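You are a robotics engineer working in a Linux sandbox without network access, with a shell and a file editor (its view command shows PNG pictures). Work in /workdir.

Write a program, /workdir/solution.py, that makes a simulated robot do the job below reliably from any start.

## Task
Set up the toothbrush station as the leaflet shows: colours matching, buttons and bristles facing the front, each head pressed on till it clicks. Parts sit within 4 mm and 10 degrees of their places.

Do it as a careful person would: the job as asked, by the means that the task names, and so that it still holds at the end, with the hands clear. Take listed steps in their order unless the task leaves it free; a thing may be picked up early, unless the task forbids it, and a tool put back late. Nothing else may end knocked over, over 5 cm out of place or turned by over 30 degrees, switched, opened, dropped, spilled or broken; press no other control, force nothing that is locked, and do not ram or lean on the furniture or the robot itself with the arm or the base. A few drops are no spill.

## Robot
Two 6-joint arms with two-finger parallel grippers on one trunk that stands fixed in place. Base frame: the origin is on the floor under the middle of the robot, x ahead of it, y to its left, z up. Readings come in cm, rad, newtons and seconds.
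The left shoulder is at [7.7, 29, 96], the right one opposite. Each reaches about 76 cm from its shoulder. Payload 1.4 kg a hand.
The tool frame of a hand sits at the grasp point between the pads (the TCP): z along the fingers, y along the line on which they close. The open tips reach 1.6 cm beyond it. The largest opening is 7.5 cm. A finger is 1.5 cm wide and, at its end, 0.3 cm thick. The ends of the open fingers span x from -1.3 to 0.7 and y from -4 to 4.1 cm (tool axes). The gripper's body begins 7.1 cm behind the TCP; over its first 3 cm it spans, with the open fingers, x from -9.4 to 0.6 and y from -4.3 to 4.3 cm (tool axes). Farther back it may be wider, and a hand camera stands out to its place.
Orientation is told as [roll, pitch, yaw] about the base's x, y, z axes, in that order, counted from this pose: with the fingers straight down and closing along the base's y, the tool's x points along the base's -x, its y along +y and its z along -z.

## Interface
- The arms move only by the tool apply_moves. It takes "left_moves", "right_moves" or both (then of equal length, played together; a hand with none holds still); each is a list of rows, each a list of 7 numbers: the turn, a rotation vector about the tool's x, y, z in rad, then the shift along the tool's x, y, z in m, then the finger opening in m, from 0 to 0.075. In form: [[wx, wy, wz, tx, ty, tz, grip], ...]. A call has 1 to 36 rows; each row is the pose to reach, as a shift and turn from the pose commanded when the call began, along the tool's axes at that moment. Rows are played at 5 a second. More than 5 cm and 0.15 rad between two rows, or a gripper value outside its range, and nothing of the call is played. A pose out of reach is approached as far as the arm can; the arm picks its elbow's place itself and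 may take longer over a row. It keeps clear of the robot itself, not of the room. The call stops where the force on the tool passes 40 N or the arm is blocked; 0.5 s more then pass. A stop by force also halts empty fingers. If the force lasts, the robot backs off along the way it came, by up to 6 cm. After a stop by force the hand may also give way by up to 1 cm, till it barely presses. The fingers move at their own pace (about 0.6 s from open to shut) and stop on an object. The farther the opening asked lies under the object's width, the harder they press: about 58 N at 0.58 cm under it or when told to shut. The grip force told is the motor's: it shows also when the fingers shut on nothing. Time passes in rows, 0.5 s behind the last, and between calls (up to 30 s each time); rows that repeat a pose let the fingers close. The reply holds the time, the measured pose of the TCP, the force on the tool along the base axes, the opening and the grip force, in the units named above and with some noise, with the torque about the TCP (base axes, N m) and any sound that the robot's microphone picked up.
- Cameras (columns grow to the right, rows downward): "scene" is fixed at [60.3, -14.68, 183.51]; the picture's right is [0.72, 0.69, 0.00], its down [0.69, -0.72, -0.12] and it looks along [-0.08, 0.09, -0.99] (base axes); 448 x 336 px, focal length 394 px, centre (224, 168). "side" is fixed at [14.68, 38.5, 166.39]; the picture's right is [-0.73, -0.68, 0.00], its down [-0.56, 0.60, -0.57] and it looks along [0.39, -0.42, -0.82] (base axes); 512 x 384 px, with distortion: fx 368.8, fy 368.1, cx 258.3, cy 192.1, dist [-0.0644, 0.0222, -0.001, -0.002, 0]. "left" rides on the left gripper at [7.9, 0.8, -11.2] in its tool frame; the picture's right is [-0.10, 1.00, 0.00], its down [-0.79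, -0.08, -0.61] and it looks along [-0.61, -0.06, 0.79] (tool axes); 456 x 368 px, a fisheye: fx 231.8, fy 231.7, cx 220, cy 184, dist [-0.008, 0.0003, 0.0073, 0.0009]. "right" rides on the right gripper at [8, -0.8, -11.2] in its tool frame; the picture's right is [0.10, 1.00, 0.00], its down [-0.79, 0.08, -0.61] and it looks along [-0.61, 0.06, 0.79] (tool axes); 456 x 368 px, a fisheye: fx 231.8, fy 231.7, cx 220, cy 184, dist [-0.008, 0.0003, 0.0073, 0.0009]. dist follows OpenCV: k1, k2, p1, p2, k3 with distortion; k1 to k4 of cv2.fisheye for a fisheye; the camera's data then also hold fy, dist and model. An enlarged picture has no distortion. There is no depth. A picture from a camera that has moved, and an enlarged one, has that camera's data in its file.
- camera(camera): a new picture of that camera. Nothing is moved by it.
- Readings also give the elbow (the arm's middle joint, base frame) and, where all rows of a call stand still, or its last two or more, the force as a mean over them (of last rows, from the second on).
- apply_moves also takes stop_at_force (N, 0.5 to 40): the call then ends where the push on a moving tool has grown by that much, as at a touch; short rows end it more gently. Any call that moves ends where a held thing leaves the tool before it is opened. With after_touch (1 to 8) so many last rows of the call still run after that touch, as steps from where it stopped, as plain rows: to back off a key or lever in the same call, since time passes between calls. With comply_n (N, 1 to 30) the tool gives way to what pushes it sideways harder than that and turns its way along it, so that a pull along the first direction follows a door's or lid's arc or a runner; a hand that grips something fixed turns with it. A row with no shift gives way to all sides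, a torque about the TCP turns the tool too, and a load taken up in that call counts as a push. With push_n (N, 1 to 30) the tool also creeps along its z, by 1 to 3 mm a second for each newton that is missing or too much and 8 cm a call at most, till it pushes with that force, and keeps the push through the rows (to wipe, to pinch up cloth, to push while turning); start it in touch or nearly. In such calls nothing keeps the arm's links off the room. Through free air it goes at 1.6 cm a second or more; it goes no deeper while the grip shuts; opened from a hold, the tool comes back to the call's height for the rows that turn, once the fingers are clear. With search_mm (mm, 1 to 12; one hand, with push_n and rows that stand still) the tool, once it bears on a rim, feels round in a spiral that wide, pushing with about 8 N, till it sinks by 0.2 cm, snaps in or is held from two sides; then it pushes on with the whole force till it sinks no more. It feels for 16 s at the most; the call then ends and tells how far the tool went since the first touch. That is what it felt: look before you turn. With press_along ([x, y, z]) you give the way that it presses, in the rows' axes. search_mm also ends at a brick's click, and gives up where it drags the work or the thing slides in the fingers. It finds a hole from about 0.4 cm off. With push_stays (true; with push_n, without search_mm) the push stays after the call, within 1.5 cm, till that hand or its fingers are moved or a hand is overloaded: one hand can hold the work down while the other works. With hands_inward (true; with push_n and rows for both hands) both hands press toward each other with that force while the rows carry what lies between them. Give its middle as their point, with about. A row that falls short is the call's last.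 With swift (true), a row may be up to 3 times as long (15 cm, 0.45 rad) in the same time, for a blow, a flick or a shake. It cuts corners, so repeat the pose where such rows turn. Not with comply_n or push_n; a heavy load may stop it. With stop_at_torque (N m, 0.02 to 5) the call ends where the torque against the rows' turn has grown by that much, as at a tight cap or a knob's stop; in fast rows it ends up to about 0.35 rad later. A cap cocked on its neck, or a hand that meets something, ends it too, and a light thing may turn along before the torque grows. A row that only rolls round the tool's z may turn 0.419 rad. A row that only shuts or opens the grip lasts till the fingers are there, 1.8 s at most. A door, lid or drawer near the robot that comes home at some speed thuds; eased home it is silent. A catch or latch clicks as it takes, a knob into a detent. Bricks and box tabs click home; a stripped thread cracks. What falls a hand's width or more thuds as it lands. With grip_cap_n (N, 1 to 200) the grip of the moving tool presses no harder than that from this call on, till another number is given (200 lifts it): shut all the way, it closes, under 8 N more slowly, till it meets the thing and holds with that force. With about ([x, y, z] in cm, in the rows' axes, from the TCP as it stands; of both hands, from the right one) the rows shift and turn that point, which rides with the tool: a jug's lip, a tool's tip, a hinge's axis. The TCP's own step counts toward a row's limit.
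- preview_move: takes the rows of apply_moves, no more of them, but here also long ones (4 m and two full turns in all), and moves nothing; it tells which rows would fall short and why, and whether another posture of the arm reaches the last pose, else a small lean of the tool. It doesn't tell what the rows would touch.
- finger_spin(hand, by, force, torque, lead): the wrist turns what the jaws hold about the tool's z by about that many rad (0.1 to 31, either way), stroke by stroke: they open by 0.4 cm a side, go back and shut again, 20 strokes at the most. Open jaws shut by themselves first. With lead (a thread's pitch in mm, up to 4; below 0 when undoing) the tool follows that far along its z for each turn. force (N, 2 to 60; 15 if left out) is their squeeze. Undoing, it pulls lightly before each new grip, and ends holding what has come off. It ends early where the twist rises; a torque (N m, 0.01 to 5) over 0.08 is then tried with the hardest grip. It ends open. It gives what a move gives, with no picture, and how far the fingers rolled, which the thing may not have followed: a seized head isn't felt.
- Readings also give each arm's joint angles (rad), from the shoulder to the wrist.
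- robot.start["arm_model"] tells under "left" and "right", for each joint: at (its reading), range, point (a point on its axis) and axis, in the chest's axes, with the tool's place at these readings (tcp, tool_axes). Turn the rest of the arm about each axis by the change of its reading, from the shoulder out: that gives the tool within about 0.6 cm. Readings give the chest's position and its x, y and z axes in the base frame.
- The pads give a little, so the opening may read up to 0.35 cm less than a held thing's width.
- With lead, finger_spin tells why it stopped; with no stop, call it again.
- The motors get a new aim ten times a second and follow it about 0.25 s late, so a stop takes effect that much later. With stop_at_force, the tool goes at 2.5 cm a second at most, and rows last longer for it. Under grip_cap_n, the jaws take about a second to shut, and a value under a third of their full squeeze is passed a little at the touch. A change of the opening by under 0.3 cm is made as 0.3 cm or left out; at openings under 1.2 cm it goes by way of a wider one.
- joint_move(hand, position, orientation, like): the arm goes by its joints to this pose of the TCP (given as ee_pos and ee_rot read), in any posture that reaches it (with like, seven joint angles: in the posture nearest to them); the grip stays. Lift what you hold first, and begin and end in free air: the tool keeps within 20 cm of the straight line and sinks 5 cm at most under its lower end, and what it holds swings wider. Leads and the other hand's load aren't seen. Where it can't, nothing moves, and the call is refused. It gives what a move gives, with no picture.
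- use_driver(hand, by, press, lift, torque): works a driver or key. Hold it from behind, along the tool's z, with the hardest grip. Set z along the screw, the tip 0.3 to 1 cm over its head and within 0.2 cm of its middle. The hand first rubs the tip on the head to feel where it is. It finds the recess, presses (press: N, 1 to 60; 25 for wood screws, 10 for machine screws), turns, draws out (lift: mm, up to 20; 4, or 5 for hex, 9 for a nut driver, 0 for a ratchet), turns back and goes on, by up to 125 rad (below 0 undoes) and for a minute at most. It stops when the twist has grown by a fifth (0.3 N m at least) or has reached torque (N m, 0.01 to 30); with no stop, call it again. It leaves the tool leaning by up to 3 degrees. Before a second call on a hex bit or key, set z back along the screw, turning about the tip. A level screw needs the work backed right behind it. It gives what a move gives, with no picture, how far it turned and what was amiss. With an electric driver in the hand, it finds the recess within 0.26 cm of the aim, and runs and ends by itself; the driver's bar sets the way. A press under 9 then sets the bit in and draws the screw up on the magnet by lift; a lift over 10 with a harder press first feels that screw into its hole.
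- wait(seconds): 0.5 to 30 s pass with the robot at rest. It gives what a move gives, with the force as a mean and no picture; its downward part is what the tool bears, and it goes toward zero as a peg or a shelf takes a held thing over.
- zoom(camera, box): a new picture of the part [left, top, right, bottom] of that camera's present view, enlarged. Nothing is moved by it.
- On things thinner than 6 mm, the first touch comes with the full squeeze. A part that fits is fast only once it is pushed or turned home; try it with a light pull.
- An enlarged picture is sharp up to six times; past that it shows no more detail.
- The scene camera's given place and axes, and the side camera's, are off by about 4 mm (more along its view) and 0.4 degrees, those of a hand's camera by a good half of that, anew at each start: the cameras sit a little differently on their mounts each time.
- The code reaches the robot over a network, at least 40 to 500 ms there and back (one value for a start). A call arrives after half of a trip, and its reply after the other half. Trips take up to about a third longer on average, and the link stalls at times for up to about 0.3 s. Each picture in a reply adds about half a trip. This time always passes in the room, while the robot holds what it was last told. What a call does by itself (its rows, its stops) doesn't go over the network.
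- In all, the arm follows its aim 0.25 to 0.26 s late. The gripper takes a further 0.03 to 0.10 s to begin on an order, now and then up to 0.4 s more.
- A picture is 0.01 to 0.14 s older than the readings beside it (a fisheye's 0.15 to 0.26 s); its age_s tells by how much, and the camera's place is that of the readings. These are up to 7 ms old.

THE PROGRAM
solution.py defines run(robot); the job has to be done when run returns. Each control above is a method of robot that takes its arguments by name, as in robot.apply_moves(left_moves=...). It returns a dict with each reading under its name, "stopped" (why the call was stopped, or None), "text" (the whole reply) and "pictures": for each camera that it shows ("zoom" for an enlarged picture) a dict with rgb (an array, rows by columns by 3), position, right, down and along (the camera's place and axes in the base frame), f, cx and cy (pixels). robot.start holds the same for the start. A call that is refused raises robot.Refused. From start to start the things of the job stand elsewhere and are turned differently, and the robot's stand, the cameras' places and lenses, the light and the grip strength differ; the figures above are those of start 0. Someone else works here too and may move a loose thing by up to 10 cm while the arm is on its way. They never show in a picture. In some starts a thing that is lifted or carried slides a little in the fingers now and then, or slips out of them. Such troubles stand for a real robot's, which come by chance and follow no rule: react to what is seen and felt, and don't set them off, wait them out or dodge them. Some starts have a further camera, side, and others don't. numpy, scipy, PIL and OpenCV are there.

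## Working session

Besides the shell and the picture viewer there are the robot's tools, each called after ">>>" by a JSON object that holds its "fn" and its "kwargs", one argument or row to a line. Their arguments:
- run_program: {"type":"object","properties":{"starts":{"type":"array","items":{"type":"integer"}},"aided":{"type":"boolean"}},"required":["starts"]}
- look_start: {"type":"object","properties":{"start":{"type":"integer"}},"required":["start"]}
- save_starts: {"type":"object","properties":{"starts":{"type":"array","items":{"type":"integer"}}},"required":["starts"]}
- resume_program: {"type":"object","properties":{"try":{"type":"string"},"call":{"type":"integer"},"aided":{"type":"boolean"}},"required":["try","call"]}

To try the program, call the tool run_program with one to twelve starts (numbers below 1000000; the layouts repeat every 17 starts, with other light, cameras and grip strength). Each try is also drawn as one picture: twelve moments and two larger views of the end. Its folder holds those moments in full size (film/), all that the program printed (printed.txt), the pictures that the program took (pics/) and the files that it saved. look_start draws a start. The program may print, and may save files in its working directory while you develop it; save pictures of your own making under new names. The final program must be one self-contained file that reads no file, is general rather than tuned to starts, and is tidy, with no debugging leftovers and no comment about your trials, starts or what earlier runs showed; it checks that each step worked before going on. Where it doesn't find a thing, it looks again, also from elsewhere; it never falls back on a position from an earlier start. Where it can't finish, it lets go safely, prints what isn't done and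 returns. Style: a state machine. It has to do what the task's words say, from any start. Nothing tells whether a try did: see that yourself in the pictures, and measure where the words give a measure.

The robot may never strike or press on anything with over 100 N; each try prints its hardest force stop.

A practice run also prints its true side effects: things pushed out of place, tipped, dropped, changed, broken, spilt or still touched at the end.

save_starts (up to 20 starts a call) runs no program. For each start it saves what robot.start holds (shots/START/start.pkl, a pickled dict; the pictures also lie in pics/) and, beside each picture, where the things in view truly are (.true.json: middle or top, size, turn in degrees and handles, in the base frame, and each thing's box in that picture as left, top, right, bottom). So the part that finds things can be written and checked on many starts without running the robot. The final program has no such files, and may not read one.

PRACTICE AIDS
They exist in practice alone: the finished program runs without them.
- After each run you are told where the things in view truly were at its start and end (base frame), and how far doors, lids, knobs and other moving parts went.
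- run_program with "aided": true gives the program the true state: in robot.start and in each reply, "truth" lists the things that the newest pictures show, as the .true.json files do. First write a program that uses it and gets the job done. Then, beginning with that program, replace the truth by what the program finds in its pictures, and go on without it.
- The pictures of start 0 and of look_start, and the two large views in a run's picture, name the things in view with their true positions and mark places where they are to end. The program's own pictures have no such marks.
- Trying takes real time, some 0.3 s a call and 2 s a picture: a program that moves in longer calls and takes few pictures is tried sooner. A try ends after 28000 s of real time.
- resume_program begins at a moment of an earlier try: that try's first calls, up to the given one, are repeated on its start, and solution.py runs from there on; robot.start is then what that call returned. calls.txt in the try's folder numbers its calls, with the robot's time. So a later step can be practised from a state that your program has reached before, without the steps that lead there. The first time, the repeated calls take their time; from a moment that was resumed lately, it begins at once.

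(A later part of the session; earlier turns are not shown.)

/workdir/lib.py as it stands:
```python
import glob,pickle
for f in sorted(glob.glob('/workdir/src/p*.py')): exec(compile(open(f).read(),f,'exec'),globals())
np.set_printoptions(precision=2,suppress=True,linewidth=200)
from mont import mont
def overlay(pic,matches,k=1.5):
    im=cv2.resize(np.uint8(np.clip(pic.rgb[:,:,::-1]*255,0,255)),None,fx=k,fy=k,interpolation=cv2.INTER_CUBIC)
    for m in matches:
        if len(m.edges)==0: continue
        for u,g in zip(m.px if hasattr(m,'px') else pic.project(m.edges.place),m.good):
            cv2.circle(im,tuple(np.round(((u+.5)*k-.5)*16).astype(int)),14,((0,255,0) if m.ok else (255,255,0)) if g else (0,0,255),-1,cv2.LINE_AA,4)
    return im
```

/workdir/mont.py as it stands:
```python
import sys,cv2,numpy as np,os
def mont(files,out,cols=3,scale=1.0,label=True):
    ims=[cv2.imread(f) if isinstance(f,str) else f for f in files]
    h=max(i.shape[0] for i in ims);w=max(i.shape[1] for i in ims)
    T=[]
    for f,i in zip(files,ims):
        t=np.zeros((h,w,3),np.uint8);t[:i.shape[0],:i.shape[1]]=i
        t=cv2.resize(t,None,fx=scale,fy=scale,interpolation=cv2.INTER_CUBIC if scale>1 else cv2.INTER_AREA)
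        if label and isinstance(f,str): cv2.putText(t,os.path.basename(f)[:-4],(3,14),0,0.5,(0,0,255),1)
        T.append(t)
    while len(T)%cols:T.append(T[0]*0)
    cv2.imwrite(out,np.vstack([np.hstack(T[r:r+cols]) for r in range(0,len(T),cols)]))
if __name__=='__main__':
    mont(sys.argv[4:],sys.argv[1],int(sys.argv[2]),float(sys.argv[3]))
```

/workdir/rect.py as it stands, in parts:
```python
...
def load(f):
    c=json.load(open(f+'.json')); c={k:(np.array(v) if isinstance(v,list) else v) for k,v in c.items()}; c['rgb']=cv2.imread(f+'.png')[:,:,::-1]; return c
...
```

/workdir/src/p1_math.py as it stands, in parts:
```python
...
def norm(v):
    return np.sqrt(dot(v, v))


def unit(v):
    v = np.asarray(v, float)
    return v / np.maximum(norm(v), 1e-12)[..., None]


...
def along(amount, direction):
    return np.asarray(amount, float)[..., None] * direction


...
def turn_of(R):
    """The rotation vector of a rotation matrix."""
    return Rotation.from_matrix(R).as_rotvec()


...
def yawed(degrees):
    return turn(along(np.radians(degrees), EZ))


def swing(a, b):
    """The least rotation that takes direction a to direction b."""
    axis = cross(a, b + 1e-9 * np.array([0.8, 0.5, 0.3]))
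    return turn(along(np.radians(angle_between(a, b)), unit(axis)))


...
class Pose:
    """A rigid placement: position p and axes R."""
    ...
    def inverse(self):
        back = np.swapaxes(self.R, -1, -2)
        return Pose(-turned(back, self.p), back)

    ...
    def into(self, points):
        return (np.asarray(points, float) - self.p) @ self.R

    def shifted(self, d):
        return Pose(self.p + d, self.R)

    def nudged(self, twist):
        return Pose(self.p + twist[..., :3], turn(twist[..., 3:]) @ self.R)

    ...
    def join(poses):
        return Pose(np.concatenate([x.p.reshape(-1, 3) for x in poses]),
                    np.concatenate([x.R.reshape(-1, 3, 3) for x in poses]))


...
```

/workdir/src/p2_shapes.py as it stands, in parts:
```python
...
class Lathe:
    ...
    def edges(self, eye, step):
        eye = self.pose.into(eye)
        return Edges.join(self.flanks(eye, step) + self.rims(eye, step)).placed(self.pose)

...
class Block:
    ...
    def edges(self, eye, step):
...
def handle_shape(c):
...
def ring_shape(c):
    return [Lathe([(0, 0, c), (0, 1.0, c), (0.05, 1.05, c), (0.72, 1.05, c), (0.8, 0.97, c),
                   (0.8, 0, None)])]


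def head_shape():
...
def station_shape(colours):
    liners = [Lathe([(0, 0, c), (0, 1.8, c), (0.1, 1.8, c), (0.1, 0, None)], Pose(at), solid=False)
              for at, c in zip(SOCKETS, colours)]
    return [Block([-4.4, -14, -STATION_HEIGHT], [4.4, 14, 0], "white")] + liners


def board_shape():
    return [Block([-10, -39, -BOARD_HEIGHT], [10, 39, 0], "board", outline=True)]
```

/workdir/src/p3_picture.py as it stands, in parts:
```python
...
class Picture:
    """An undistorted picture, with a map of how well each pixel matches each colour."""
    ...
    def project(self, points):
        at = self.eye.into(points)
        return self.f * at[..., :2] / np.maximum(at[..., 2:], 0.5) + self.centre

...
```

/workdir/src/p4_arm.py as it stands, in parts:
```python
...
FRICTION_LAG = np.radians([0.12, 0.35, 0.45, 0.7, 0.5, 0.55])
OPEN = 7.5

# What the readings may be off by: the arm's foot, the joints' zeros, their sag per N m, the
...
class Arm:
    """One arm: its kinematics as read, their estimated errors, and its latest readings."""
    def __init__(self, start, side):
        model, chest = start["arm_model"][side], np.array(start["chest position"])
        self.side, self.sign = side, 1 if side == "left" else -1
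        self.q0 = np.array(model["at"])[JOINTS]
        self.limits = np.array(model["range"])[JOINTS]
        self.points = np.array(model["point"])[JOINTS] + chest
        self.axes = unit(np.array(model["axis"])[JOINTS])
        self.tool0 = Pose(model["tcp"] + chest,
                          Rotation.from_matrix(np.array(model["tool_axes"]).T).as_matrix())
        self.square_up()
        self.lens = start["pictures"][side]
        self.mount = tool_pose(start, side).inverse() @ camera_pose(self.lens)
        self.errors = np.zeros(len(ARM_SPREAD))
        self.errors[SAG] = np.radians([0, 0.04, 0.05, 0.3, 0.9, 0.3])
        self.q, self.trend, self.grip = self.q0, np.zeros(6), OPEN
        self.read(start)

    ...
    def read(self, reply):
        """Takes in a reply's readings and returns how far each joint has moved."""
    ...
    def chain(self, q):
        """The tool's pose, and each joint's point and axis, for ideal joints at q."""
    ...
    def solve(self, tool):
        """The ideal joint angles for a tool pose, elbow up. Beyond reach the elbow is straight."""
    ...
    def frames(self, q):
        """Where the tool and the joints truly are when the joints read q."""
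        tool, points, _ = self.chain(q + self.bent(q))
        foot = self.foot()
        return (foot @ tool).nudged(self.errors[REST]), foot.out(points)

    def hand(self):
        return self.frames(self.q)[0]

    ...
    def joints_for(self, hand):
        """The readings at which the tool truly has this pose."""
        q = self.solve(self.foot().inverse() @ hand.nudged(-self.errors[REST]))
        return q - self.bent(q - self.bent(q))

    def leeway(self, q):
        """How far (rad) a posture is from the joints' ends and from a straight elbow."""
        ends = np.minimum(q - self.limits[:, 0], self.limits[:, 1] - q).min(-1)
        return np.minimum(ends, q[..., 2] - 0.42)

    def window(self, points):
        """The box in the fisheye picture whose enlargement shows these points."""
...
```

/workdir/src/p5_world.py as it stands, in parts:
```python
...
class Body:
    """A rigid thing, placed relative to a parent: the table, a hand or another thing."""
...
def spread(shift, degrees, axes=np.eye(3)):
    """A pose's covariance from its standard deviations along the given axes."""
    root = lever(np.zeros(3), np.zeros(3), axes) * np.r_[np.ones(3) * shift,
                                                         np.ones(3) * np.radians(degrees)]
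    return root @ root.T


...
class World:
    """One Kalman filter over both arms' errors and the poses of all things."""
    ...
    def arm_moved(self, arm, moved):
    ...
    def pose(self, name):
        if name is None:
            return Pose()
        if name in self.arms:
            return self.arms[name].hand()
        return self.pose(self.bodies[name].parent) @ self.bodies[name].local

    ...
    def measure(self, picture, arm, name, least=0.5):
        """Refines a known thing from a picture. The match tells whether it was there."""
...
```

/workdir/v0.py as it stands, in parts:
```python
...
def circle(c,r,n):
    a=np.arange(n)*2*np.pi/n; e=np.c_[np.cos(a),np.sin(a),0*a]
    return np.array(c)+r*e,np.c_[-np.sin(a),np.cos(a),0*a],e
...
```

```bash
cd /workdir && cat runs/005_start0/pics/004_zoom.json; echo; cat > src/p7_rig.py <<'E'

# ----------------------------------------------------------------------- rig

class Rig:
    """The robot's two arms and cameras, with the world as it is known."""

    def __init__(self, robot):
        self.robot = robot
        self.arms = {side: Arm(robot.start, side) for side in ("left", "right")}
        self.world = World(self.arms)

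    def play(self, arm, postures, grip=None, **how):
        """Moves through joint postures, one a row, leading each joint by its friction's lag."""
        arm.grip = arm.grip if grip is None else grip
        told = arm.chain(arm.q + arm.trend * arm.lag)[0]
        aims = []
        for step in np.diff(np.vstack([arm.q, postures]), axis=0):
            arm.trend = np.clip(arm.trend + step / STIR, -1, 1)
            aims.append(arm.trend * arm.lag)
        rows = told.inverse() @ arm.chain(postures + np.array(aims))[0]
        rows = np.c_[turn_of(rows.R), rows.p / 100, np.full(len(postures), arm.grip / 100)]
        reply = self.robot.apply_moves(**{arm.side + "_moves": rows.round(6).tolist()}, **how)
        self.world.arm_moved(arm, arm.read(reply))
        if reply["stopped"]:
            arm.trend = np.zeros(6)
        return reply

    def follow(self, arm, corners, pace=3.5, **how):
        """Goes by straight lines in joint space through postures, at up to pace cm a row."""
        path = between(np.vstack([arm.q, corners]), 0.02)
        tools = arm.chain(path)[0]
        steps = tools[:-1].to(tools[1:])
        size = np.maximum(norm(steps[:, :3]) / pace, norm(steps[:, 3:]) / min(0.11, 0.04 * pace))
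        way = np.r_[0, np.cumsum(size + 1e-9)]
        count = int(way[-1]) + 2
        marks = np.arange(1, count + 1)
        marks = np.r_[(marks[:-1] - 0.5) / (count - 1), 1, 1] * way[-1]
        postures = np.array([np.interp(marks, way, joint) for joint in path.T]).T
        for first in range(0, len(postures), 24):
            reply = self.play(arm, postures[first:first + 24], **how)
            if reply["stopped"]:
                break
        return reply

    def glide(self, arm, hand, pace=1.0, **how):
        """Moves the hand on a straight line to a pose."""
        return self.follow(arm, arm.joints_for(line(arm.hand(), hand, 1.0)), pace, **how)

    def settle(self, arm, hand, within=0.03, tries=4):
        """Closes the gap that friction leaves between the hand and a pose."""
        for _ in range(tries):
            miss = arm.hand().to(hand)
            if norm(miss[:3]) < within and norm(miss[3:]) < within / 8:
                break
            self.play(arm, np.tile(arm.joints_for(hand), (2, 1)))

    def set_grip(self, arm, opening, force=200):
        return self.play(arm, np.tile(arm.q, (2, 1)), opening, grip_cap_n=force)

    def look(self, arm, points):
        """An enlarged picture of these points from a hand's camera."""
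        data = self.robot.zoom(camera=arm.side, box=arm.window(points))["pictures"]["zoom"]
        picture = Picture(data)
        q = arm.solve(picture.eye @ arm.mount.inverse())
        self.world.arm_moved(arm, q - arm.q)
        arm.q, picture.eye = q, self.world.eye(arm)
        return picture


def between(corners, step):
    """Postures on the straight lines through corners, at most step (rad) apart."""
    legs = [np.linspace(a, b, int(abs(b - a).max() / step) + 2)[1:] for a, b in zip(corners, corners[1:])]
    return np.vstack([corners[0]] + legs)


def line(a, b, step):
    """Poses from just after a up to b, at most step (cm) apart."""
    twist = a.to(b)
    count = int(max(norm(twist[:3]), 20 * norm(twist[3:])) / step) + 1
    return a.nudged(along(np.arange(1, count + 1) / count, twist))
E
python3 - <<'E'
s=open('/workdir/src/p4_arm.py').read()
s=s.replace("OPEN = 7.5\n","STIR = np.radians([0.02, 0.02, 0.03, 0.05, 0.05, 0.08])\nOPEN = 7.5\n")
s=s.replace("self.q, self.trend, self.grip = self.q0, np.zeros(6), OPEN","self.q, self.trend, self.lag, self.grip = self.q0, np.zeros(6), FRICTION_LAG, OPEN")
open('/workdir/src/p4_arm.py','w').write(s)
E
cat > build.py <<'E'
import sys,glob
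files=sorted(glob.glob('/workdir/src/p*.py'))+sys.argv[1:]
open('/workdir/solution.py','w').write(''.join(open(f).read().rstrip('\n')+'\n\n' for f in files).rstrip('\n')+'\n')
E
cat > xlib.py <<'E'

import pickle,time
np.set_printoptions(precision=2,suppress=True,linewidth=200)
LOG=open('log.txt','w')
def say(*a): print(*a,file=LOG,flush=True)
LAY={0:(53,-1),4:(53,-1),15:(53,-1),7:(53,-1),1:(48,9),2:(48,9),3:(43,14),5:(43,9),6:(43,9),13:(43,9),8:(58,-1),9:(48,-1),16:(48,-1),10:(48,4),14:(48,4),12:(48,4),11:(53,14)}
def truth_init(rig):
    W=rig.world; tr=rig.robot.start['truth']
    st=[t for t in tr if 'station' in t['name']]
    xc,yc=st[0]['centre'][0]+1,st[0]['centre'][1]
    W.put(Body('table','table',[]),None,Pose([0,0,74.0]),spread([0,0,0.3],0.03))
    def put(n,k,S,T,sp,c=None): W.put(Body(n,k,S,c),'table',T.shifted([0,0,-74]),sp)
    put('station','station',station_shape(COLOURS),Pose([xc-1,yc,78.2]),spread([.3,.3,.02],[.05,.05,.5]))
    put('board','board',board_shape(),Pose([xc,yc,75.2]),spread([.3,.3,.01],[.02,.02,.5]))
    for c,dy in (('pink',21.2),('teal',27.4),('yellow',33.6)): put(c+' handle','handle',handle_shape(c),Pose([xc-8.15,yc+dy,77.0],swing(EZ,EX)),spread([.3,.3,.05],[3,.5,1]),c)
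    for c,dx in (('teal',-6),('yellow',0),('pink',6)): put(c+' ring','ring',ring_shape(c),Pose([xc+dx,yc-18.5,76.1]),spread([.3,.3,.05],[1,1,1]),c)
    for i,(a,dx) in enumerate(((4,-6),(-8,0),(10,6))): put('head %d'%i,'head',head_shape(),Pose([xc+dx,yc-25,75.2],yawed(a)),spread([.3,.3,.03],[1,1,5]))
    return xc,yc
SIGHT=unit([-0.25,0,0.97])
def viewing(arm,target,R,dist): return Pose(target-R@(arm.mount.p+dist*SIGHT),R)
def ball(c,r): return c+r*np.vstack([np.eye(3),-np.eye(3)])
def overlay(pic,matches,k=1.5):
    im=cv2.resize(np.uint8(np.clip(pic.rgb[:,:,::-1]*255,0,255)),None,fx=k,fy=k,interpolation=cv2.INTER_CUBIC)
    for m in matches:
        if len(m.edges)==0: continue
        for u,g in zip(m.px,m.good):
            cv2.circle(im,tuple(np.round(((u+.5)*k-.5)*16).astype(int)),14,((0,255,0) if m.ok else (255,255,0)) if g else (0,0,255),-1,cv2.LINE_AA,4)
    return im
NPIC=[0]
def see(rig,arm,points,names=None,tag=''):
    W=rig.world; p=rig.look(arm,points); M={}; before=arm.hand()
    for n in names or [n for n in W.bodies if n!='table']:
        e=W.eye(arm); m=W.measure(p,arm,n); e2=p.eye; p.eye=e
        if len(m.edges): m.px=p.project(m.edges.place); M[n]=m
        p.eye=e2
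    d=before.to(arm.hand()); NPIC[0]+=1
    say('see',NPIC[0],tag,arm.side,d[:3],np.degrees(d[3:]),' '.join('%s:%.2f/%.0f'%(n,m.quality,m.surprise) for n,m in M.items()))
    cv2.imwrite('v%03d.jpg'%NPIC[0],overlay(p,M.values()))
    return p
def park(rig,arm): rig.follow(arm,arm.joints_for(Pose([27,arm.sign*45,104],aim(20,arm.sign*30))))
def calibrate(rig,arm,n=5):
    W=rig.world; C=W.pose('station').p; rng=np.random.default_rng(1); k=0
    while k<n:
        R=aim(rng.uniform(-5,55),rng.uniform(-70,70))@yawed(rng.uniform(-25,25))
        H=viewing(arm,C+[0,-arm.sign*rng.uniform(-10,4),0],R,rng.uniform(24,38)); q=arm.joints_for(H)
        if arm.leeway(q)<.1 or H.p[0]<29 or H.p[2]<90 or H.out(arm.mount.p)[2]<91: continue
        if arm.frames(np.linspace(arm.q,q,9))[0].p[:,2].min()<89.5: continue
        rig.follow(arm,q); k+=1
        see(rig,arm,ball(C,20),['station','board'] if k<3 else None)
E
cat > x1.py <<'E'
def run(robot):
    rig=Rig(robot); W=rig.world; L,R=rig.arms['left'],rig.arms['right']
    xc,yc=truth_init(rig)
    park(rig,R); calibrate(rig,L,6); park(rig,L); calibrate(rig,R,6); park(rig,R)
    out=[]
    # friction: small joint steps there and back
    rig.follow(L,L.joints_for(Pose([48,10,95],aim(55,-20))))
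    rng=np.random.default_rng(0); F=[]
    for i in range(30):
        q=L.q+rng.normal(size=6)*np.radians(0.4); t0=L.trend.copy(); q0=L.q.copy()
        rig.play(L,np.tile(q,(2,1))); F.append((q0,q,L.q.copy(),t0,L.trend.copy()))
    for i in range(6):
        H=L.hand().shifted(rng.normal(size=3)*1.5); rig.glide(L,H); d=L.hand().to(H); s='glide %s %s'%(10*d[:3],np.degrees(d[3:]))
        for k in range(3):
            rig.settle(L,H,0.01,1); d=L.hand().to(H); s+=' | %.2f %.2f'%(10*norm(d[:3]),np.degrees(norm(d[3:])))
        say(s)
    # gripper pictures
    for Hl,g in ((Pose([42,6,100],aim(20,0)),7.5),(Pose([42,6,100],aim(20,0)),2.6),(Pose([40,4,100],aim(10,-88)),7.5),(Pose([40,4,100],aim(10,-88)),2.6),(Pose([40,0,102],aim(90,-80)),7.5),(Pose([40,0,102],aim(90,-80)),2.0),(Pose([42,8,98],aim(0,45)),2.0)):
        q=L.joints_for(Hl); say('leeway',L.leeway(q)); rig.follow(L,q); rig.set_grip(L,g)
        c=L.hand().out([-1,0,-9]); Hr=viewing(R,c,aim(75,80),38); qr=R.joints_for(Hr); say(R.leeway(qr),Hr.p)
        rig.follow(R,qr); p=rig.look(R,ball(c,15)); out.append((p.rgb,p.f,p.centre,p.eye.p,p.eye.R,L.hand().p,L.hand().R,L.opening,L.frames(L.q)[1]))
    pickle.dump((F,out),open('x.pkl','wb'))
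E
python3 build.py xlib.py x1.py; python3 - <<'E'
import os
os.chdir('/workdir')
from lib import *
s=pickle.load(open('shots/0/start.pkl','rb')); L=Arm(s,'left'); R=Arm(s,'right')
SIGHT=unit([-0.25,0,0.97])
def viewing(arm,target,R,dist): return Pose(target-R@(arm.mount.p+dist*SIGHT),R)
for Hl in (Pose([42,6,100],aim(20,0)),Pose([40,4,100],aim(10,-88)),Pose([40,0,102],aim(90,-80)),Pose([42,8,98],aim(0,45))):
    c=Hl.out([-1,0,-9]); Hr=viewing(R,c,aim(75,80),38); print(L.leeway(L.joints_for(Hl)),R.leeway(R.joints_for(Hr)),Hr.p,R.joints_for(Hr))
E
```

```text
0.2822607896999805 0.08730483257378374 [ 34.72 -18.64 113.88] [-0.13 -0.04  1.55  1.45  0.26 -1.39]
-0.018315031506692447 -0.12152570320114231 [ 34.84 -20.06 114.12] [-0.18  0.03  1.47  1.66  0.25 -1.59]
0.5524441699030594 0.26118030549367416 [ 33.3  -15.77 108.08] [-0.02 -0.24  1.99  0.86  0.3  -1.03]
-0.02447461066928258 0.2598565462465223 [ 37.57 -15.93 112.08] [-0.02 -0.06  1.67  1.    0.29 -1.03]cat: runs/005_start0/pics/004_zoom.json: No such file or directory
```

```bash
cd /workdir && ls runs/005_start0/pics | head -20 | tr '\n' ' '; cat runs/005_start0/pics/001_zoom.json | tr -d '\n ' ; echo; sed -i 's/Pose(\[40,4,100\],aim(10,-88))/Pose([40,4,96],aim(20,-92))/g; s/Pose(\[42,8,98\],aim(0,45))/Pose([40,8,96],aim(15,10))/; s/aim(75,80),38/aim(80,75),38/' x1.py; python3 build.py xlib.py x1.py; python3 - <<'E'
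import os
os.chdir('/workdir')
from lib import *
s=pickle.load(open('shots/0/start.pkl','rb')); L=Arm(s,'left'); R=Arm(s,'right')
SIGHT=unit([-0.25,0,0.97])
def viewing(arm,target,R,dist): return Pose(target-R@(arm.mount.p+dist*SIGHT),R)
for Hl in (Pose([42,6,100],aim(20,0)),Pose([40,4,96],aim(20,-92)),Pose([40,0,102],aim(90,-80)),Pose([40,8,96],aim(15,10))):
    c=Hl.out([-1,0,-9]); Hr=viewing(R,c,aim(80,75),38); print(L.leeway(L.joints_for(Hl)),R.leeway(R.joints_for(Hr)),Hr.p,R.joints_for(Hr))
E
```

```text
000_left.json 000_left.png 000_right.json 000_right.png 000_scene.json 000_scene.png 000_side.json 000_side.png 005_zoom.json 005_zoom.png 008_zoom.json 008_zoom.png 010_zoom.json 010_zoom.png 013_zoom.json 013_zoom.png 016_zoom.json 016_zoom.png 018_zoom.json 018_zoom.png 
0.2822607896999805 0.1616310614529263 [ 32.51 -18.43 111.67] [-0.15 -0.31  1.95  0.94  0.2  -1.02]
0.34300183398383677 0.1656841114387562 [ 32.72 -18.29 107.67] [-0.15 -0.32  2.12  0.76  0.2  -0.99]
0.5524441699030594 0.24839405503032602 [ 31.08 -15.57 105.87] [-0.03 -0.47  2.35  0.33  0.28 -0.64]
0.36541681536580906 0.20877255987971785 [ 31.3  -16.67 107.82] [-0.08 -0.44  2.23  0.55  0.24 -0.76]cat: runs/005_start0/pics/001_zoom.json: No such file or directory
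```

>>> {"fn": "run_program", "kwargs": {
  "starts": [0],
  "aided": true
}}

```text
start 0: the program ran to its end; ended at 159 s after 110 calls; force stops 0; side effects: none; picture: runs/007_start0/film.png
truly, at the start (base frame, cm): toothbrush handle middle [53.0, 26.4, 77.0], turned -90.0 degrees; name ring middle [47.0, -19.5, 76.5], turned -90.0 degrees; toothbrush handle middle [53.0, 20.2, 77.0], turned -90.0 degrees; name ring middle [59.0, -19.5, 76.5], turned -90.0 degrees; toothbrush handle middle [53.0, 32.6, 77.0], turned -90.0 degrees; name ring middle [53.0, -19.5, 76.5], turned -90.0 degrees; sand timer middle [64.8, -32.9, 78.3], turned -176.0 degrees; rinsing beaker middle [49.3, -31.9, 79.6], turned -19.0 degrees; brush head middle [58.8, -26.0, 78.9], turned -80.0 degrees; brush head middle [52.8, -26.0, 78.9], turned -98.0 degrees; brush head middle [46.8, -26.0, 78.9], turned -86.0 degrees; toothbrush station middle [52.0, -1.0, 76.7], turned -90.0 degrees; toothbrush board middle [53.0, -1.0, 75.4], turned -90.0 degrees
truly, at the end (base frame, cm): toothbrush handle middle [53.0, 26.4, 77.0], turned -90.0 degrees; name ring middle [47.0, -19.5, 76.5], turned -90.0 degrees; toothbrush handle middle [53.0, 20.2, 77.0], turned -90.0 degrees; name ring middle [59.0, -19.5, 76.5], turned -90.0 degrees; toothbrush handle middle [53.0, 32.6, 77.0], turned -90.0 degrees; name ring middle [53.0, -19.5, 76.5], turned -90.0 degrees; sand timer middle [64.8, -32.9, 78.3], turned -176.0 degrees; rinsing beaker middle [49.3, -31.9, 79.6], turned -19.0 degrees; brush head middle [58.8, -26.0, 78.9], turned -80.0 degrees; brush head middle [52.8, -26.0, 78.9], turned -98.0 degrees; brush head middle [46.8, -26.0, 78.9], turned -86.0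 degrees; toothbrush station middle [52.0, -1.0, 76.7], turned -90.0 degrees; toothbrush board middle [53.0, -1.0, 75.4], turned -90.0 degrees; toothbrush leaflet middle [76.9, -4.5, 87.3], turned -93.0 degrees
truly, parts that move: bathroom door turns from 0 (shut) to 100 (open) degrees: 0 at the start, 0 to 0 on the way, 0 at the end
```

```bash
cd /workdir && cat runs/005_start0/pics/005_zoom.json | tr -d '\n '; echo; cut -c1-250 runs/007_start0/log.txt; cat > a6.py <<'E'
from lib import *
F,out=pickle.load(open('runs/007_start0/x.pkl','rb'))
F=np.array(F); q0,q,q1,t0,t1=[F[:,i] for i in range(5)]
for j in range(6):
    e=np.degrees(q-q1)[:,j]; dt=(t1-t0)[:,j]; d=np.degrees(q-q0)[:,j]
    rev=abs(dt)>1.5; same=abs(dt)<.1
    print(j,'rev shortfall %.3f sd %.3f'%((e*np.sign(d))[rev].mean(),(e*np.sign(d))[rev].std()),'same %.3f sd %.3f'%((e*np.sign(d))[same].mean(),(e*np.sign(d))[same].std()), np.round((e*np.sign(d))[rev],2)[:14])
ims=[]
for rgb,f,c,ep,eR,hp,hR,op,J in out:
    im=cv2.resize(np.uint8(np.clip(rgb[:,:,::-1]**.6*255,0,255)),None,fx=1.5,fy=1.5,interpolation=cv2.INTER_CUBIC)
    E=Pose(ep,eR);H=Pose(hp,hR)
    def px(P): a=E.into(H.out(P)); return tuple(np.round((f*a[:2]/a[2]+c+.5)*1.5-.5).astype(int))
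    e=H.into(ep); k=np.argmax(abs(e-[-1,0,-9])); print(e,op)
    for a in range(-10,13,2):
        for b in range(-24,10,2):
            if k==1 and b<3: P=[a,0,b]
            elif k==0 and b<3 and abs(a)<8: P=[0,a,b]
            elif k==2 and abs(b)<8: P=[a,b,-7.1]
            else: continue
            cv2.circle(im,px(P),3 if a==0 and b==0 else 1,(0,0,255) if a%10==0 or b%10==0 else (0,255,255),-1)
    ims.append(im)
mont(ims[:4],'tmp/a.png',2); mont(ims[4:],'tmp/b.png',2)
E
python3 a6.py
```

```text
{"position":[34.25,4.76,99.03],"right":[0.3814,0.9118,-0.1525],"down":[0.4729,-0.0508,0.8796],"along":[0.7942,-0.4077,-0.4505],"f":320.0,"cx":227.8,"cy":371.5,"age_s":0.227}
see 1  left [ 0.02  0.81 -0.52] [ 3.83  1.63 -2.56] station:0.96/2 board:0.79/2
see 2  left [ 0.21 -0.02  0.3 ] [-0.31 -0.39  0.28] station:0.83/2 board:0.98/2
see 3  left [-0.15  0.32 -0.33] [ 0.5   0.56 -0.23] station:0.98/2 board:0.88/1 pink handle:0.96/1 teal ring:1.00/1 yellow ring:0.50/0 pink ring:0.67/1 head 0:0.81/1 head 1:0.61/2 head 2:0.90/3
see 4  left [-0.06 -0.14  0.24] [-0.02 -0.38  0.06] station:0.96/1 board:0.80/2 pink handle:0.81/1 teal ring:0.92/2 yellow ring:0.92/1 pink ring:0.92/1 head 1:0.81/3 head 2:0.84/3
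see 5  left [ 0.11 -0.06 -0.  ] [-0.1  -0.05  0.23] station:0.85/1 board:0.93/2 teal ring:0.67/1 yellow ring:0.08/0 pink ring:0.83/1 head 1:0.85/3 head 2:0.89/3
see 6  left [-0.16  0.03  0.13] [ 0.1   0.16 -0.39] station:0.95/3 board:0.94/2 pink handle:0.81/1 teal ring:0.83/0 yellow ring:0.75/0 pink ring:0.83/0 head 1:0.97/2 head 2:0.53/2
see 7  right [ 0.07 -0.08  0.1 ] [-0.19 -0.09  1.6 ] station:0.98/1 board:0.97/2
see 8  right [ 0.08  0.2  -0.06] [0.02 0.03 0.11] station:0.91/2 board:0.97/1
see 9  right [-0.04 -0.26 -0.14] [-0.43  0.35  0.24] station:0.97/2 board:0.86/1 pink handle:0.64/2 teal handle:0.79/1 teal ring:0.83/1 yellow ring:0.75/0 pink ring:0.92/0 head 1:0.86/1 head 2:0.83/1
see 10  right [-0.06  0.09  0.13] [ 0.25 -0.36  0.14] station:0.99/2 board:0.88/1 pink handle:0.69/1 teal handle:0.65/1 yellow handle:0.53/1 teal ring:0.83/1 yellow ring:0.83/0 pink ring:0.92/0
see 11  right [ 0.06 -0.18 -0.03] [-0.13  0.12 -0.43] station:0.99/2 board:1.00/2 pink handle:0.67/1 teal handle:0.48/2 yellow handle:0.23/2 teal ring:0.93/2 yellow ring:1.00/0
see 12  right [-0.17  0.02  0.18] [ 0.22 -0.05  0.19] station:0.97/1 board:1.00/2 pink handle:0.75/1 teal handle:0.77/1 teal ring:0.75/1 yellow ring:0.83/1 pink ring:0.83/0 head 2:0.94/3
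glide [ 0.13 -1.43  2.87] [-0.09 -0.07 -0.19] | 3.27 0.28 | 7.26 0.78 | 6.53 0.72
glide [ 0.73 -0.17  0.85] [-0.15  0.15 -0.02] | 1.45 0.15 | 2.13 0.33 | 7.59 1.04
glide [-0.35 -1.33 -0.89] [-0.28  0.15  0.15] | 2.16 0.33 | 1.85 0.27 | 3.12 0.45
glide [-1.36 -0.46 -1.92] [ 0.14  0.38 -0.33] | 1.99 0.53 | 3.10 0.63 | 1.43 0.33
glide [-2.24  0.43 -3.11] [-0.04  0.27 -0.06] | 4.40 0.55 | 6.98 0.85 | 6.57 0.73
glide [-2.61  1.13 -2.56] [0.2  0.62 0.08] | 3.46 0.68 | 3.61 0.59 | 4.09 0.59
leeway 0.33599983496073627
0.1768365439416717 [ 32.65 -18.74 111.81]
leeway 0.33600583529430605
0.1826822340887152 [ 32.48 -18.41 111.82]
leeway 0.3971046839897101
0.18974475306055366 [ 32.64 -18.12 107.2 ]
leeway 0.39710465135253603
0.18368786732071696 [ 32.83 -18.42 108.34]
leeway 0.5419639833609761
0.2780984113403955 [ 30.77 -15.22 105.52]
leeway 0.5419642177363493
0.25679309850941007 [ 31.32 -15.81 106.04]
leeway 0.41508066624698126
0.22862494620264534 [ 31.2  -16.6  107.74]
0 rev shortfall -0.166 sd 0.107 same 0.028 sd 0.100 [ 0.01 -0.06 -0.34 -0.09 -0.18 -0.17 -0.14 -0.42 -0.2  -0.08  0.   -0.12 -0.28 -0.19]
1 rev shortfall -0.203 sd 0.105 same -0.067 sd 0.145 [-0.23 -0.19 -0.09 -0.06 -0.29 -0.25 -0.08 -0.1  -0.17 -0.05 -0.17 -0.35 -0.4  -0.32]
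2 rev shortfall -0.905 sd 0.162 same -0.020 sd 0.140 [-0.54 -0.7  -1.   -1.02 -0.92 -0.84 -1.01 -0.82 -0.92 -1.03 -1.13]
3 rev shortfall -0.040 sd 0.378 same -0.082 sd 0.206 [-0.03 -0.3  -0.57 -0.03 -0.09 -0.26  0.3   0.51  0.35  0.38 -0.69]
4 rev shortfall -0.173 sd 0.204 same -0.065 sd 0.172 [-0.1  -0.04  0.17  0.19 -0.47 -0.3  -0.36 -0.05 -0.3  -0.46  0.02 -0.17 -0.33 -0.22]
5 rev shortfall -0.176 sd 0.107 same -0.072 sd 0.162 [-0.15 -0.16 -0.24 -0.26 -0.18 -0.16 -0.01 -0.04 -0.39]
[  8.96 -36.83  -9.73] 7.49
[  9.68 -36.46  -9.28] 2.58
[-34.79  -8.45   6.13] 7.49
[-34.66  -8.73   6.48] 2.62
[  1.7  -16.05  25.27] 7.49
[  1.76 -16.22  25.45] 2.01
[ 15.11 -34.37 -10.29] 2.01
```

View /workdir/tmp/a.png

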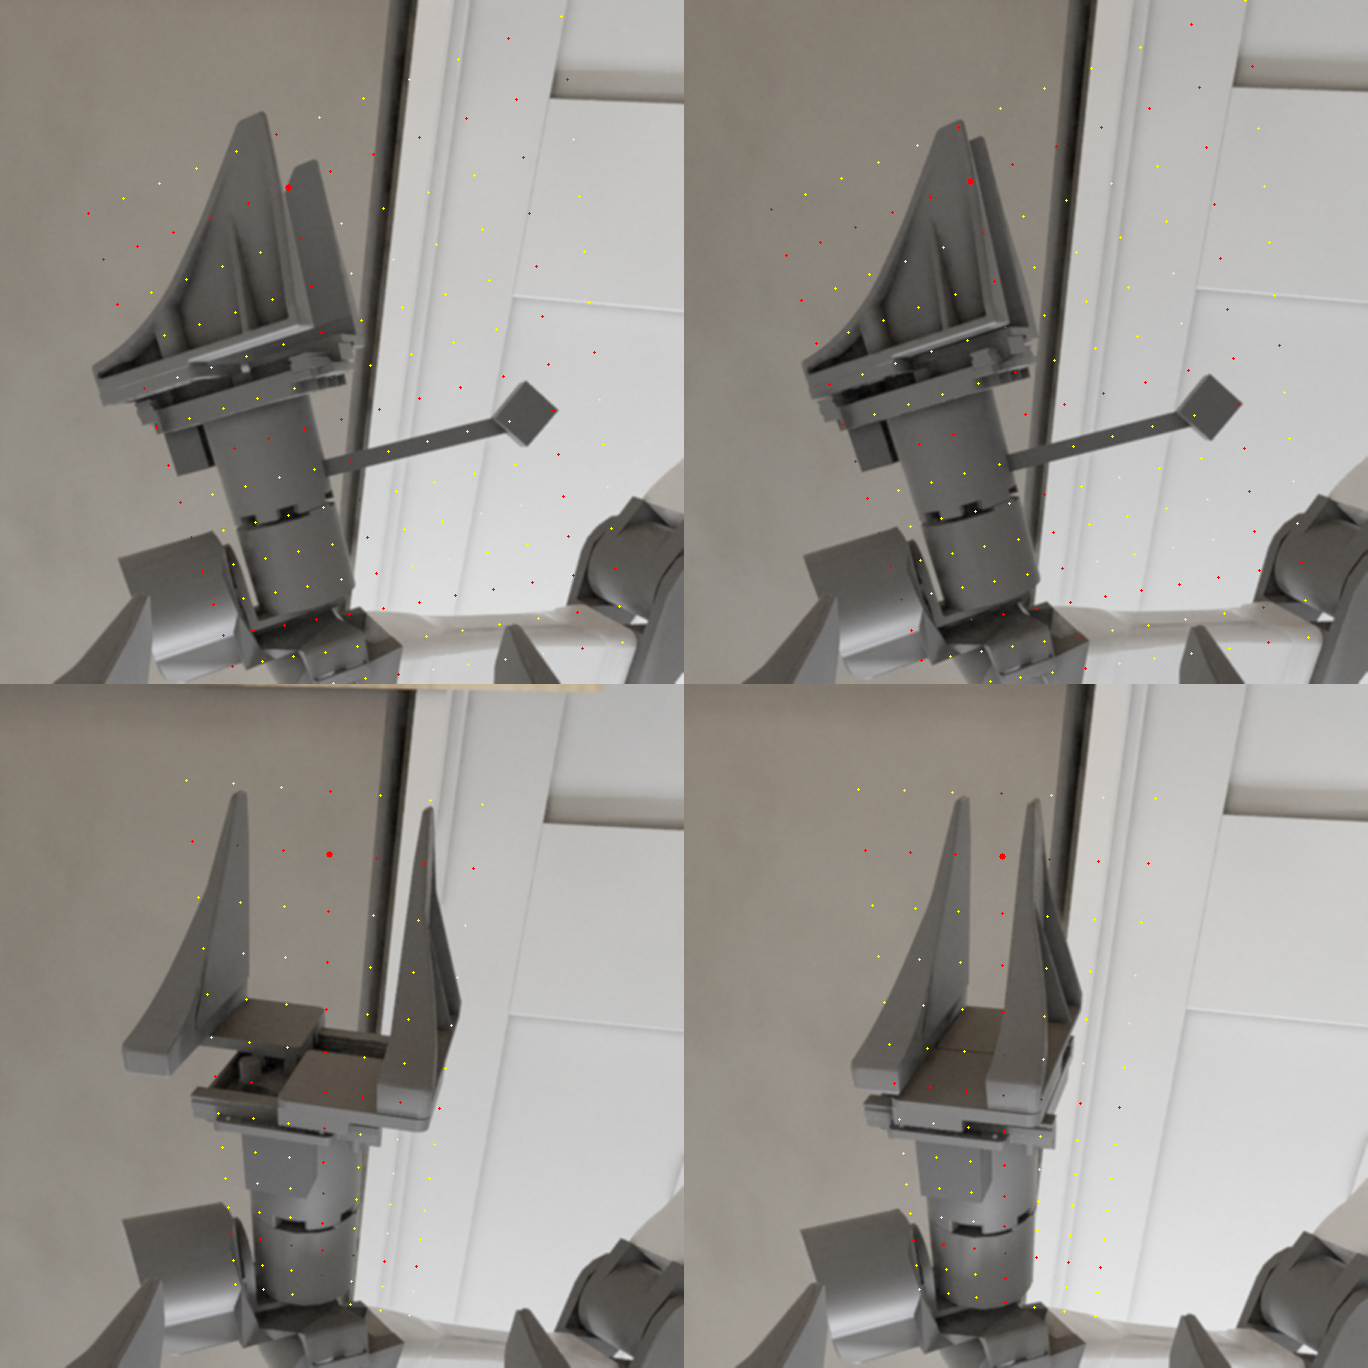

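View /workdir/tmp/b.png

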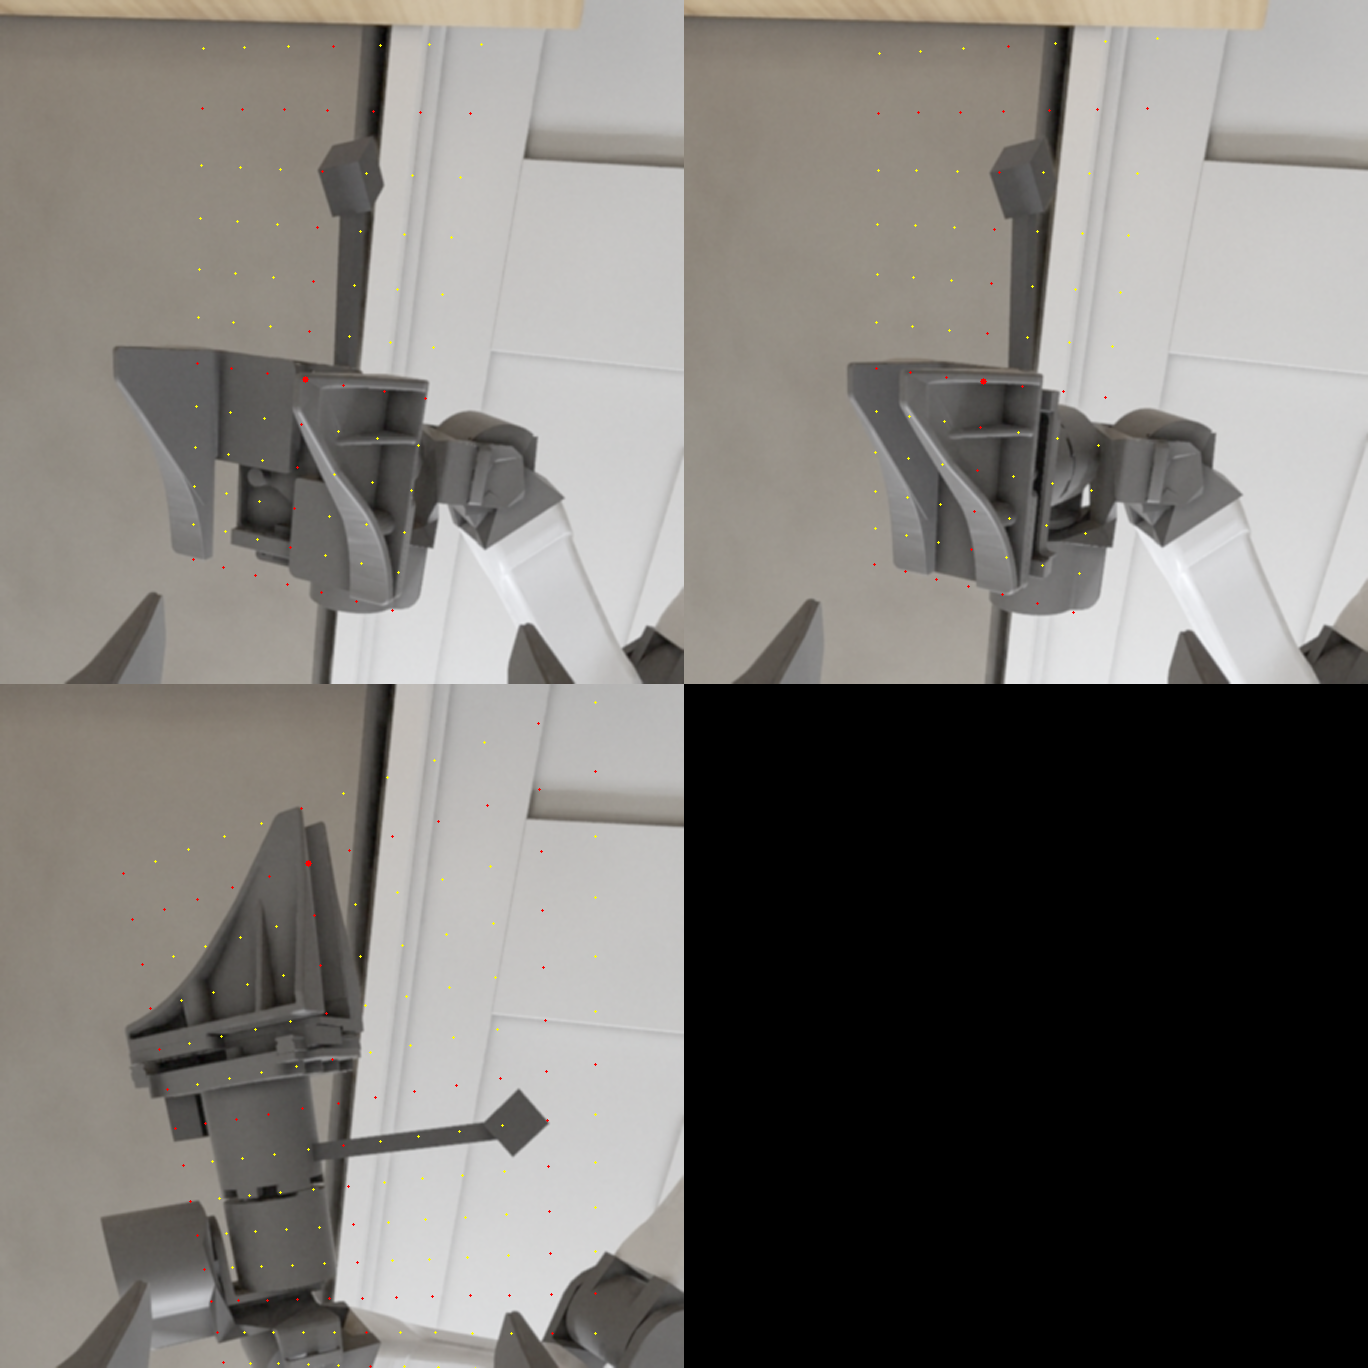

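```bash
cd /workdir && cat > x2.py <<'E'
def run(robot):
    rig=Rig(robot); out=[]
    for side,H in (('left',Pose([48,10,92],aim(55,-20))),('right',Pose([52,-10,88],aim(45,30)))):
        L=rig.arms[side]; L.lag=np.zeros(6)
        if side=='right': park(rig,rig.arms['left'])
        else: park(rig,rig.arms['right'])
        told=[L.q.copy()]
        if side=='right': pass
        q0=L.joints_for(H); rig.follow(L,q0); told=[q0.copy()]
        def go(qs,tag):
            rows=L.chain(told[0])[0].inverse()@L.chain(np.array(qs))[0]
            r=robot.apply_moves(**{side+'_moves':np.c_[turn_of(rows.R),rows.p/100,np.full(len(qs),.075)].tolist()})
            told[0]=qs[-1].copy(); L.read(r); out.append((side,tag,r['t'],told[0]-q0,L.q-q0,L.force))
        def wait(s):
            r=robot.wait(seconds=s); L.read(r); out.append((side,'wait',r['t'],told[0]-q0,L.q-q0,L.force))
        for s in (1,3,10): wait(s)
        d=np.radians(np.ones(6))
        # slow staircase up, down, up
        for sgn,n in ((1,8),(-1,12),(1,12)):
            for i in range(n): go([told[0]+sgn*0.1*d,told[0]+sgn*0.2*d],'stair')
        for s in (1,3,10): wait(s)
        # ramps of different speeds
        for n in (1,3,8,20):
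            for sgn in (-1,1): go([told[0]+sgn*2*d*(k+1)/n for k in range(n)],'ramp%d'%n)
        # decaying dither
        for sgn in (-1,1):
            c=told[0]+sgn*2*d; go([told[0]+sgn*2*d*(k+1)/8 for k in range(8)],'pre')
            go([c+d*1.2*(-1)**(k//2)*(1-k/16) for k in range(16)]+[c],'dither')
        # straight down in steps
        for k in range(8):
            T=L.chain(told[0])[0]; go(list(L.solve(T.shifted(along(np.arange(1,4)/3*.4,-EZ)))),'down')
    pickle.dump(out,open('x.pkl','wb'))
    for o in out: say(o[0][0],o[1],o[2],np.degrees(o[3]),np.degrees(o[3]-o[4]),o[5])
E
python3 build.py xlib.py x2.py
```

```text
(no output)
```

>>> {"fn": "run_program", "kwargs": {
  "starts": [0,5],
  "aided": true
}}

```text
start 0: the program ran to its end; ended at 231 s after 120 calls; force stops 0; side effects: none; picture: runs/008_start0/film.png
truly, at the start (base frame, cm): toothbrush handle middle [53.0, 26.4, 77.0], turned -90.0 degrees; name ring middle [47.0, -19.5, 76.5], turned -90.0 degrees; toothbrush handle middle [53.0, 20.2, 77.0], turned -90.0 degrees; name ring middle [59.0, -19.5, 76.5], turned -90.0 degrees; toothbrush handle middle [53.0, 32.6, 77.0], turned -90.0 degrees; name ring middle [53.0, -19.5, 76.5], turned -90.0 degrees; sand timer middle [64.8, -32.9, 78.3], turned -176.0 degrees; rinsing beaker middle [49.3, -31.9, 79.6], turned -19.0 degrees; brush head middle [58.8, -26.0, 78.9], turned -80.0 degrees; brush head middle [52.8, -26.0, 78.9], turned -98.0 degrees; brush head middle [46.8, -26.0, 78.9], turned -86.0 degrees; toothbrush station middle [52.0, -1.0, 76.7], turned -90.0 degrees; toothbrush board middle [53.0, -1.0, 75.4], turned -90.0 degrees
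truly, at the end (base frame, cm): toothbrush handle middle [53.0, 26.4, 77.0], turned -90.0 degrees; name ring middle [47.0, -19.5, 76.5], turned -90.0 degrees; toothbrush handle middle [53.0, 20.2, 77.0], turned -90.0 degrees; name ring middle [59.0, -19.5, 76.5], turned -90.0 degrees; toothbrush handle middle [53.0, 32.6, 77.0], turned -90.0 degrees; name ring middle [53.0, -19.5, 76.5], turned -90.0 degrees; sand timer middle [64.8, -32.9, 78.3], turned -176.0 degrees; rinsing beaker middle [49.3, -31.9, 79.6], turned -19.0 degrees; brush head middle [58.8, -26.0, 78.9], turned -80.0 degrees; brush head middle [52.8, -26.0, 78.9], turned -98.0 degrees; brush head middle [46.8, -26.0, 78.9], turned -86.0 degrees; toothbrush station middle [52.0, -1.0, 76.7], turned -90.0 degrees; toothbrush board middle [53.0, -1.0, 75.4], turned -90.0 degrees; toothbrush leaflet middle [76.9, -4.5, 87.3], turned -93.0 degrees; bathroom door middle [5.0, 66.9, 99.9], turned to 0.0 degrees (shut 0.0, open 100.0)
truly, parts that move: bathroom door turns from 0 (shut) to 100 (open) degrees: 0 at the start, 0 to 0 on the way, 0 at the end

start 5: the program ran to its end; ended at 238 s after 120 calls; force stops 0; side effects: none; picture: runs/008_start5/film.png
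truly, at the start (base frame, cm): toothbrush handle middle [43.0, 36.4, 77.0], turned -90.0 degrees; name ring middle [37.0, -9.5, 76.5], turned -90.0 degrees; toothbrush handle middle [43.0, 30.2, 77.0], turned -90.0 degrees; name ring middle [49.0, -9.5, 76.5], turned -90.0 degrees; toothbrush handle middle [43.0, 42.6, 77.0], turned -90.0 degrees; name ring middle [43.0, -9.5, 76.5], turned -90.0 degrees; sand timer middle [29.3, -24.0, 78.3], turned 11.0 degrees; rinsing beaker middle [36.8, -23.9, 79.6], turned 150.0 degrees; brush head middle [48.8, -16.0, 78.9], turned -80.0 degrees; brush head middle [42.8, -16.0, 78.9], turned -98.0 degrees; brush head middle [36.8, -16.0, 78.9], turned -86.0 degrees; toothbrush station middle [42.0, 9.0, 76.7], turned -90.0 degrees; toothbrush board middle [43.0, 9.0, 75.4], turned -90.0 degrees; toothbrush leaflet middle [69.9, 21.3, 87.3], turned -80.0 degrees
truly, at the end (base frame, cm): toothbrush handle middle [43.0, 36.4, 77.0], turned -90.0 degrees; name ring middle [37.0, -9.5, 76.5], turned -90.0 degrees; toothbrush handle middle [43.0, 30.2, 77.0], turned -90.0 degrees; name ring middle [49.0, -9.5, 76.5], turned -90.0 degrees; toothbrush handle middle [43.0, 42.6, 77.0], turned -90.0 degrees; name ring middle [43.0, -9.5, 76.5], turned -90.0 degrees; sand timer middle [29.3, -24.0, 78.3], turned 11.0 degrees; rinsing beaker middle [36.8, -23.9, 79.6], turned 150.0 degrees; brush head middle [48.8, -16.0, 78.9], turned -80.0 degrees; brush head middle [42.8, -16.0, 78.9], turned -98.0 degrees; brush head middle [36.8, -16.0, 78.9], turned -86.0 degrees; toothbrush board middle [43.0, 9.0, 75.4], turned -90.0 degrees; toothbrush station middle [42.0, 9.0, 76.7], turned -90.0 degrees; toothbrush leaflet middle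 [69.9, 21.3, 87.3], turned -80.0 degrees
```

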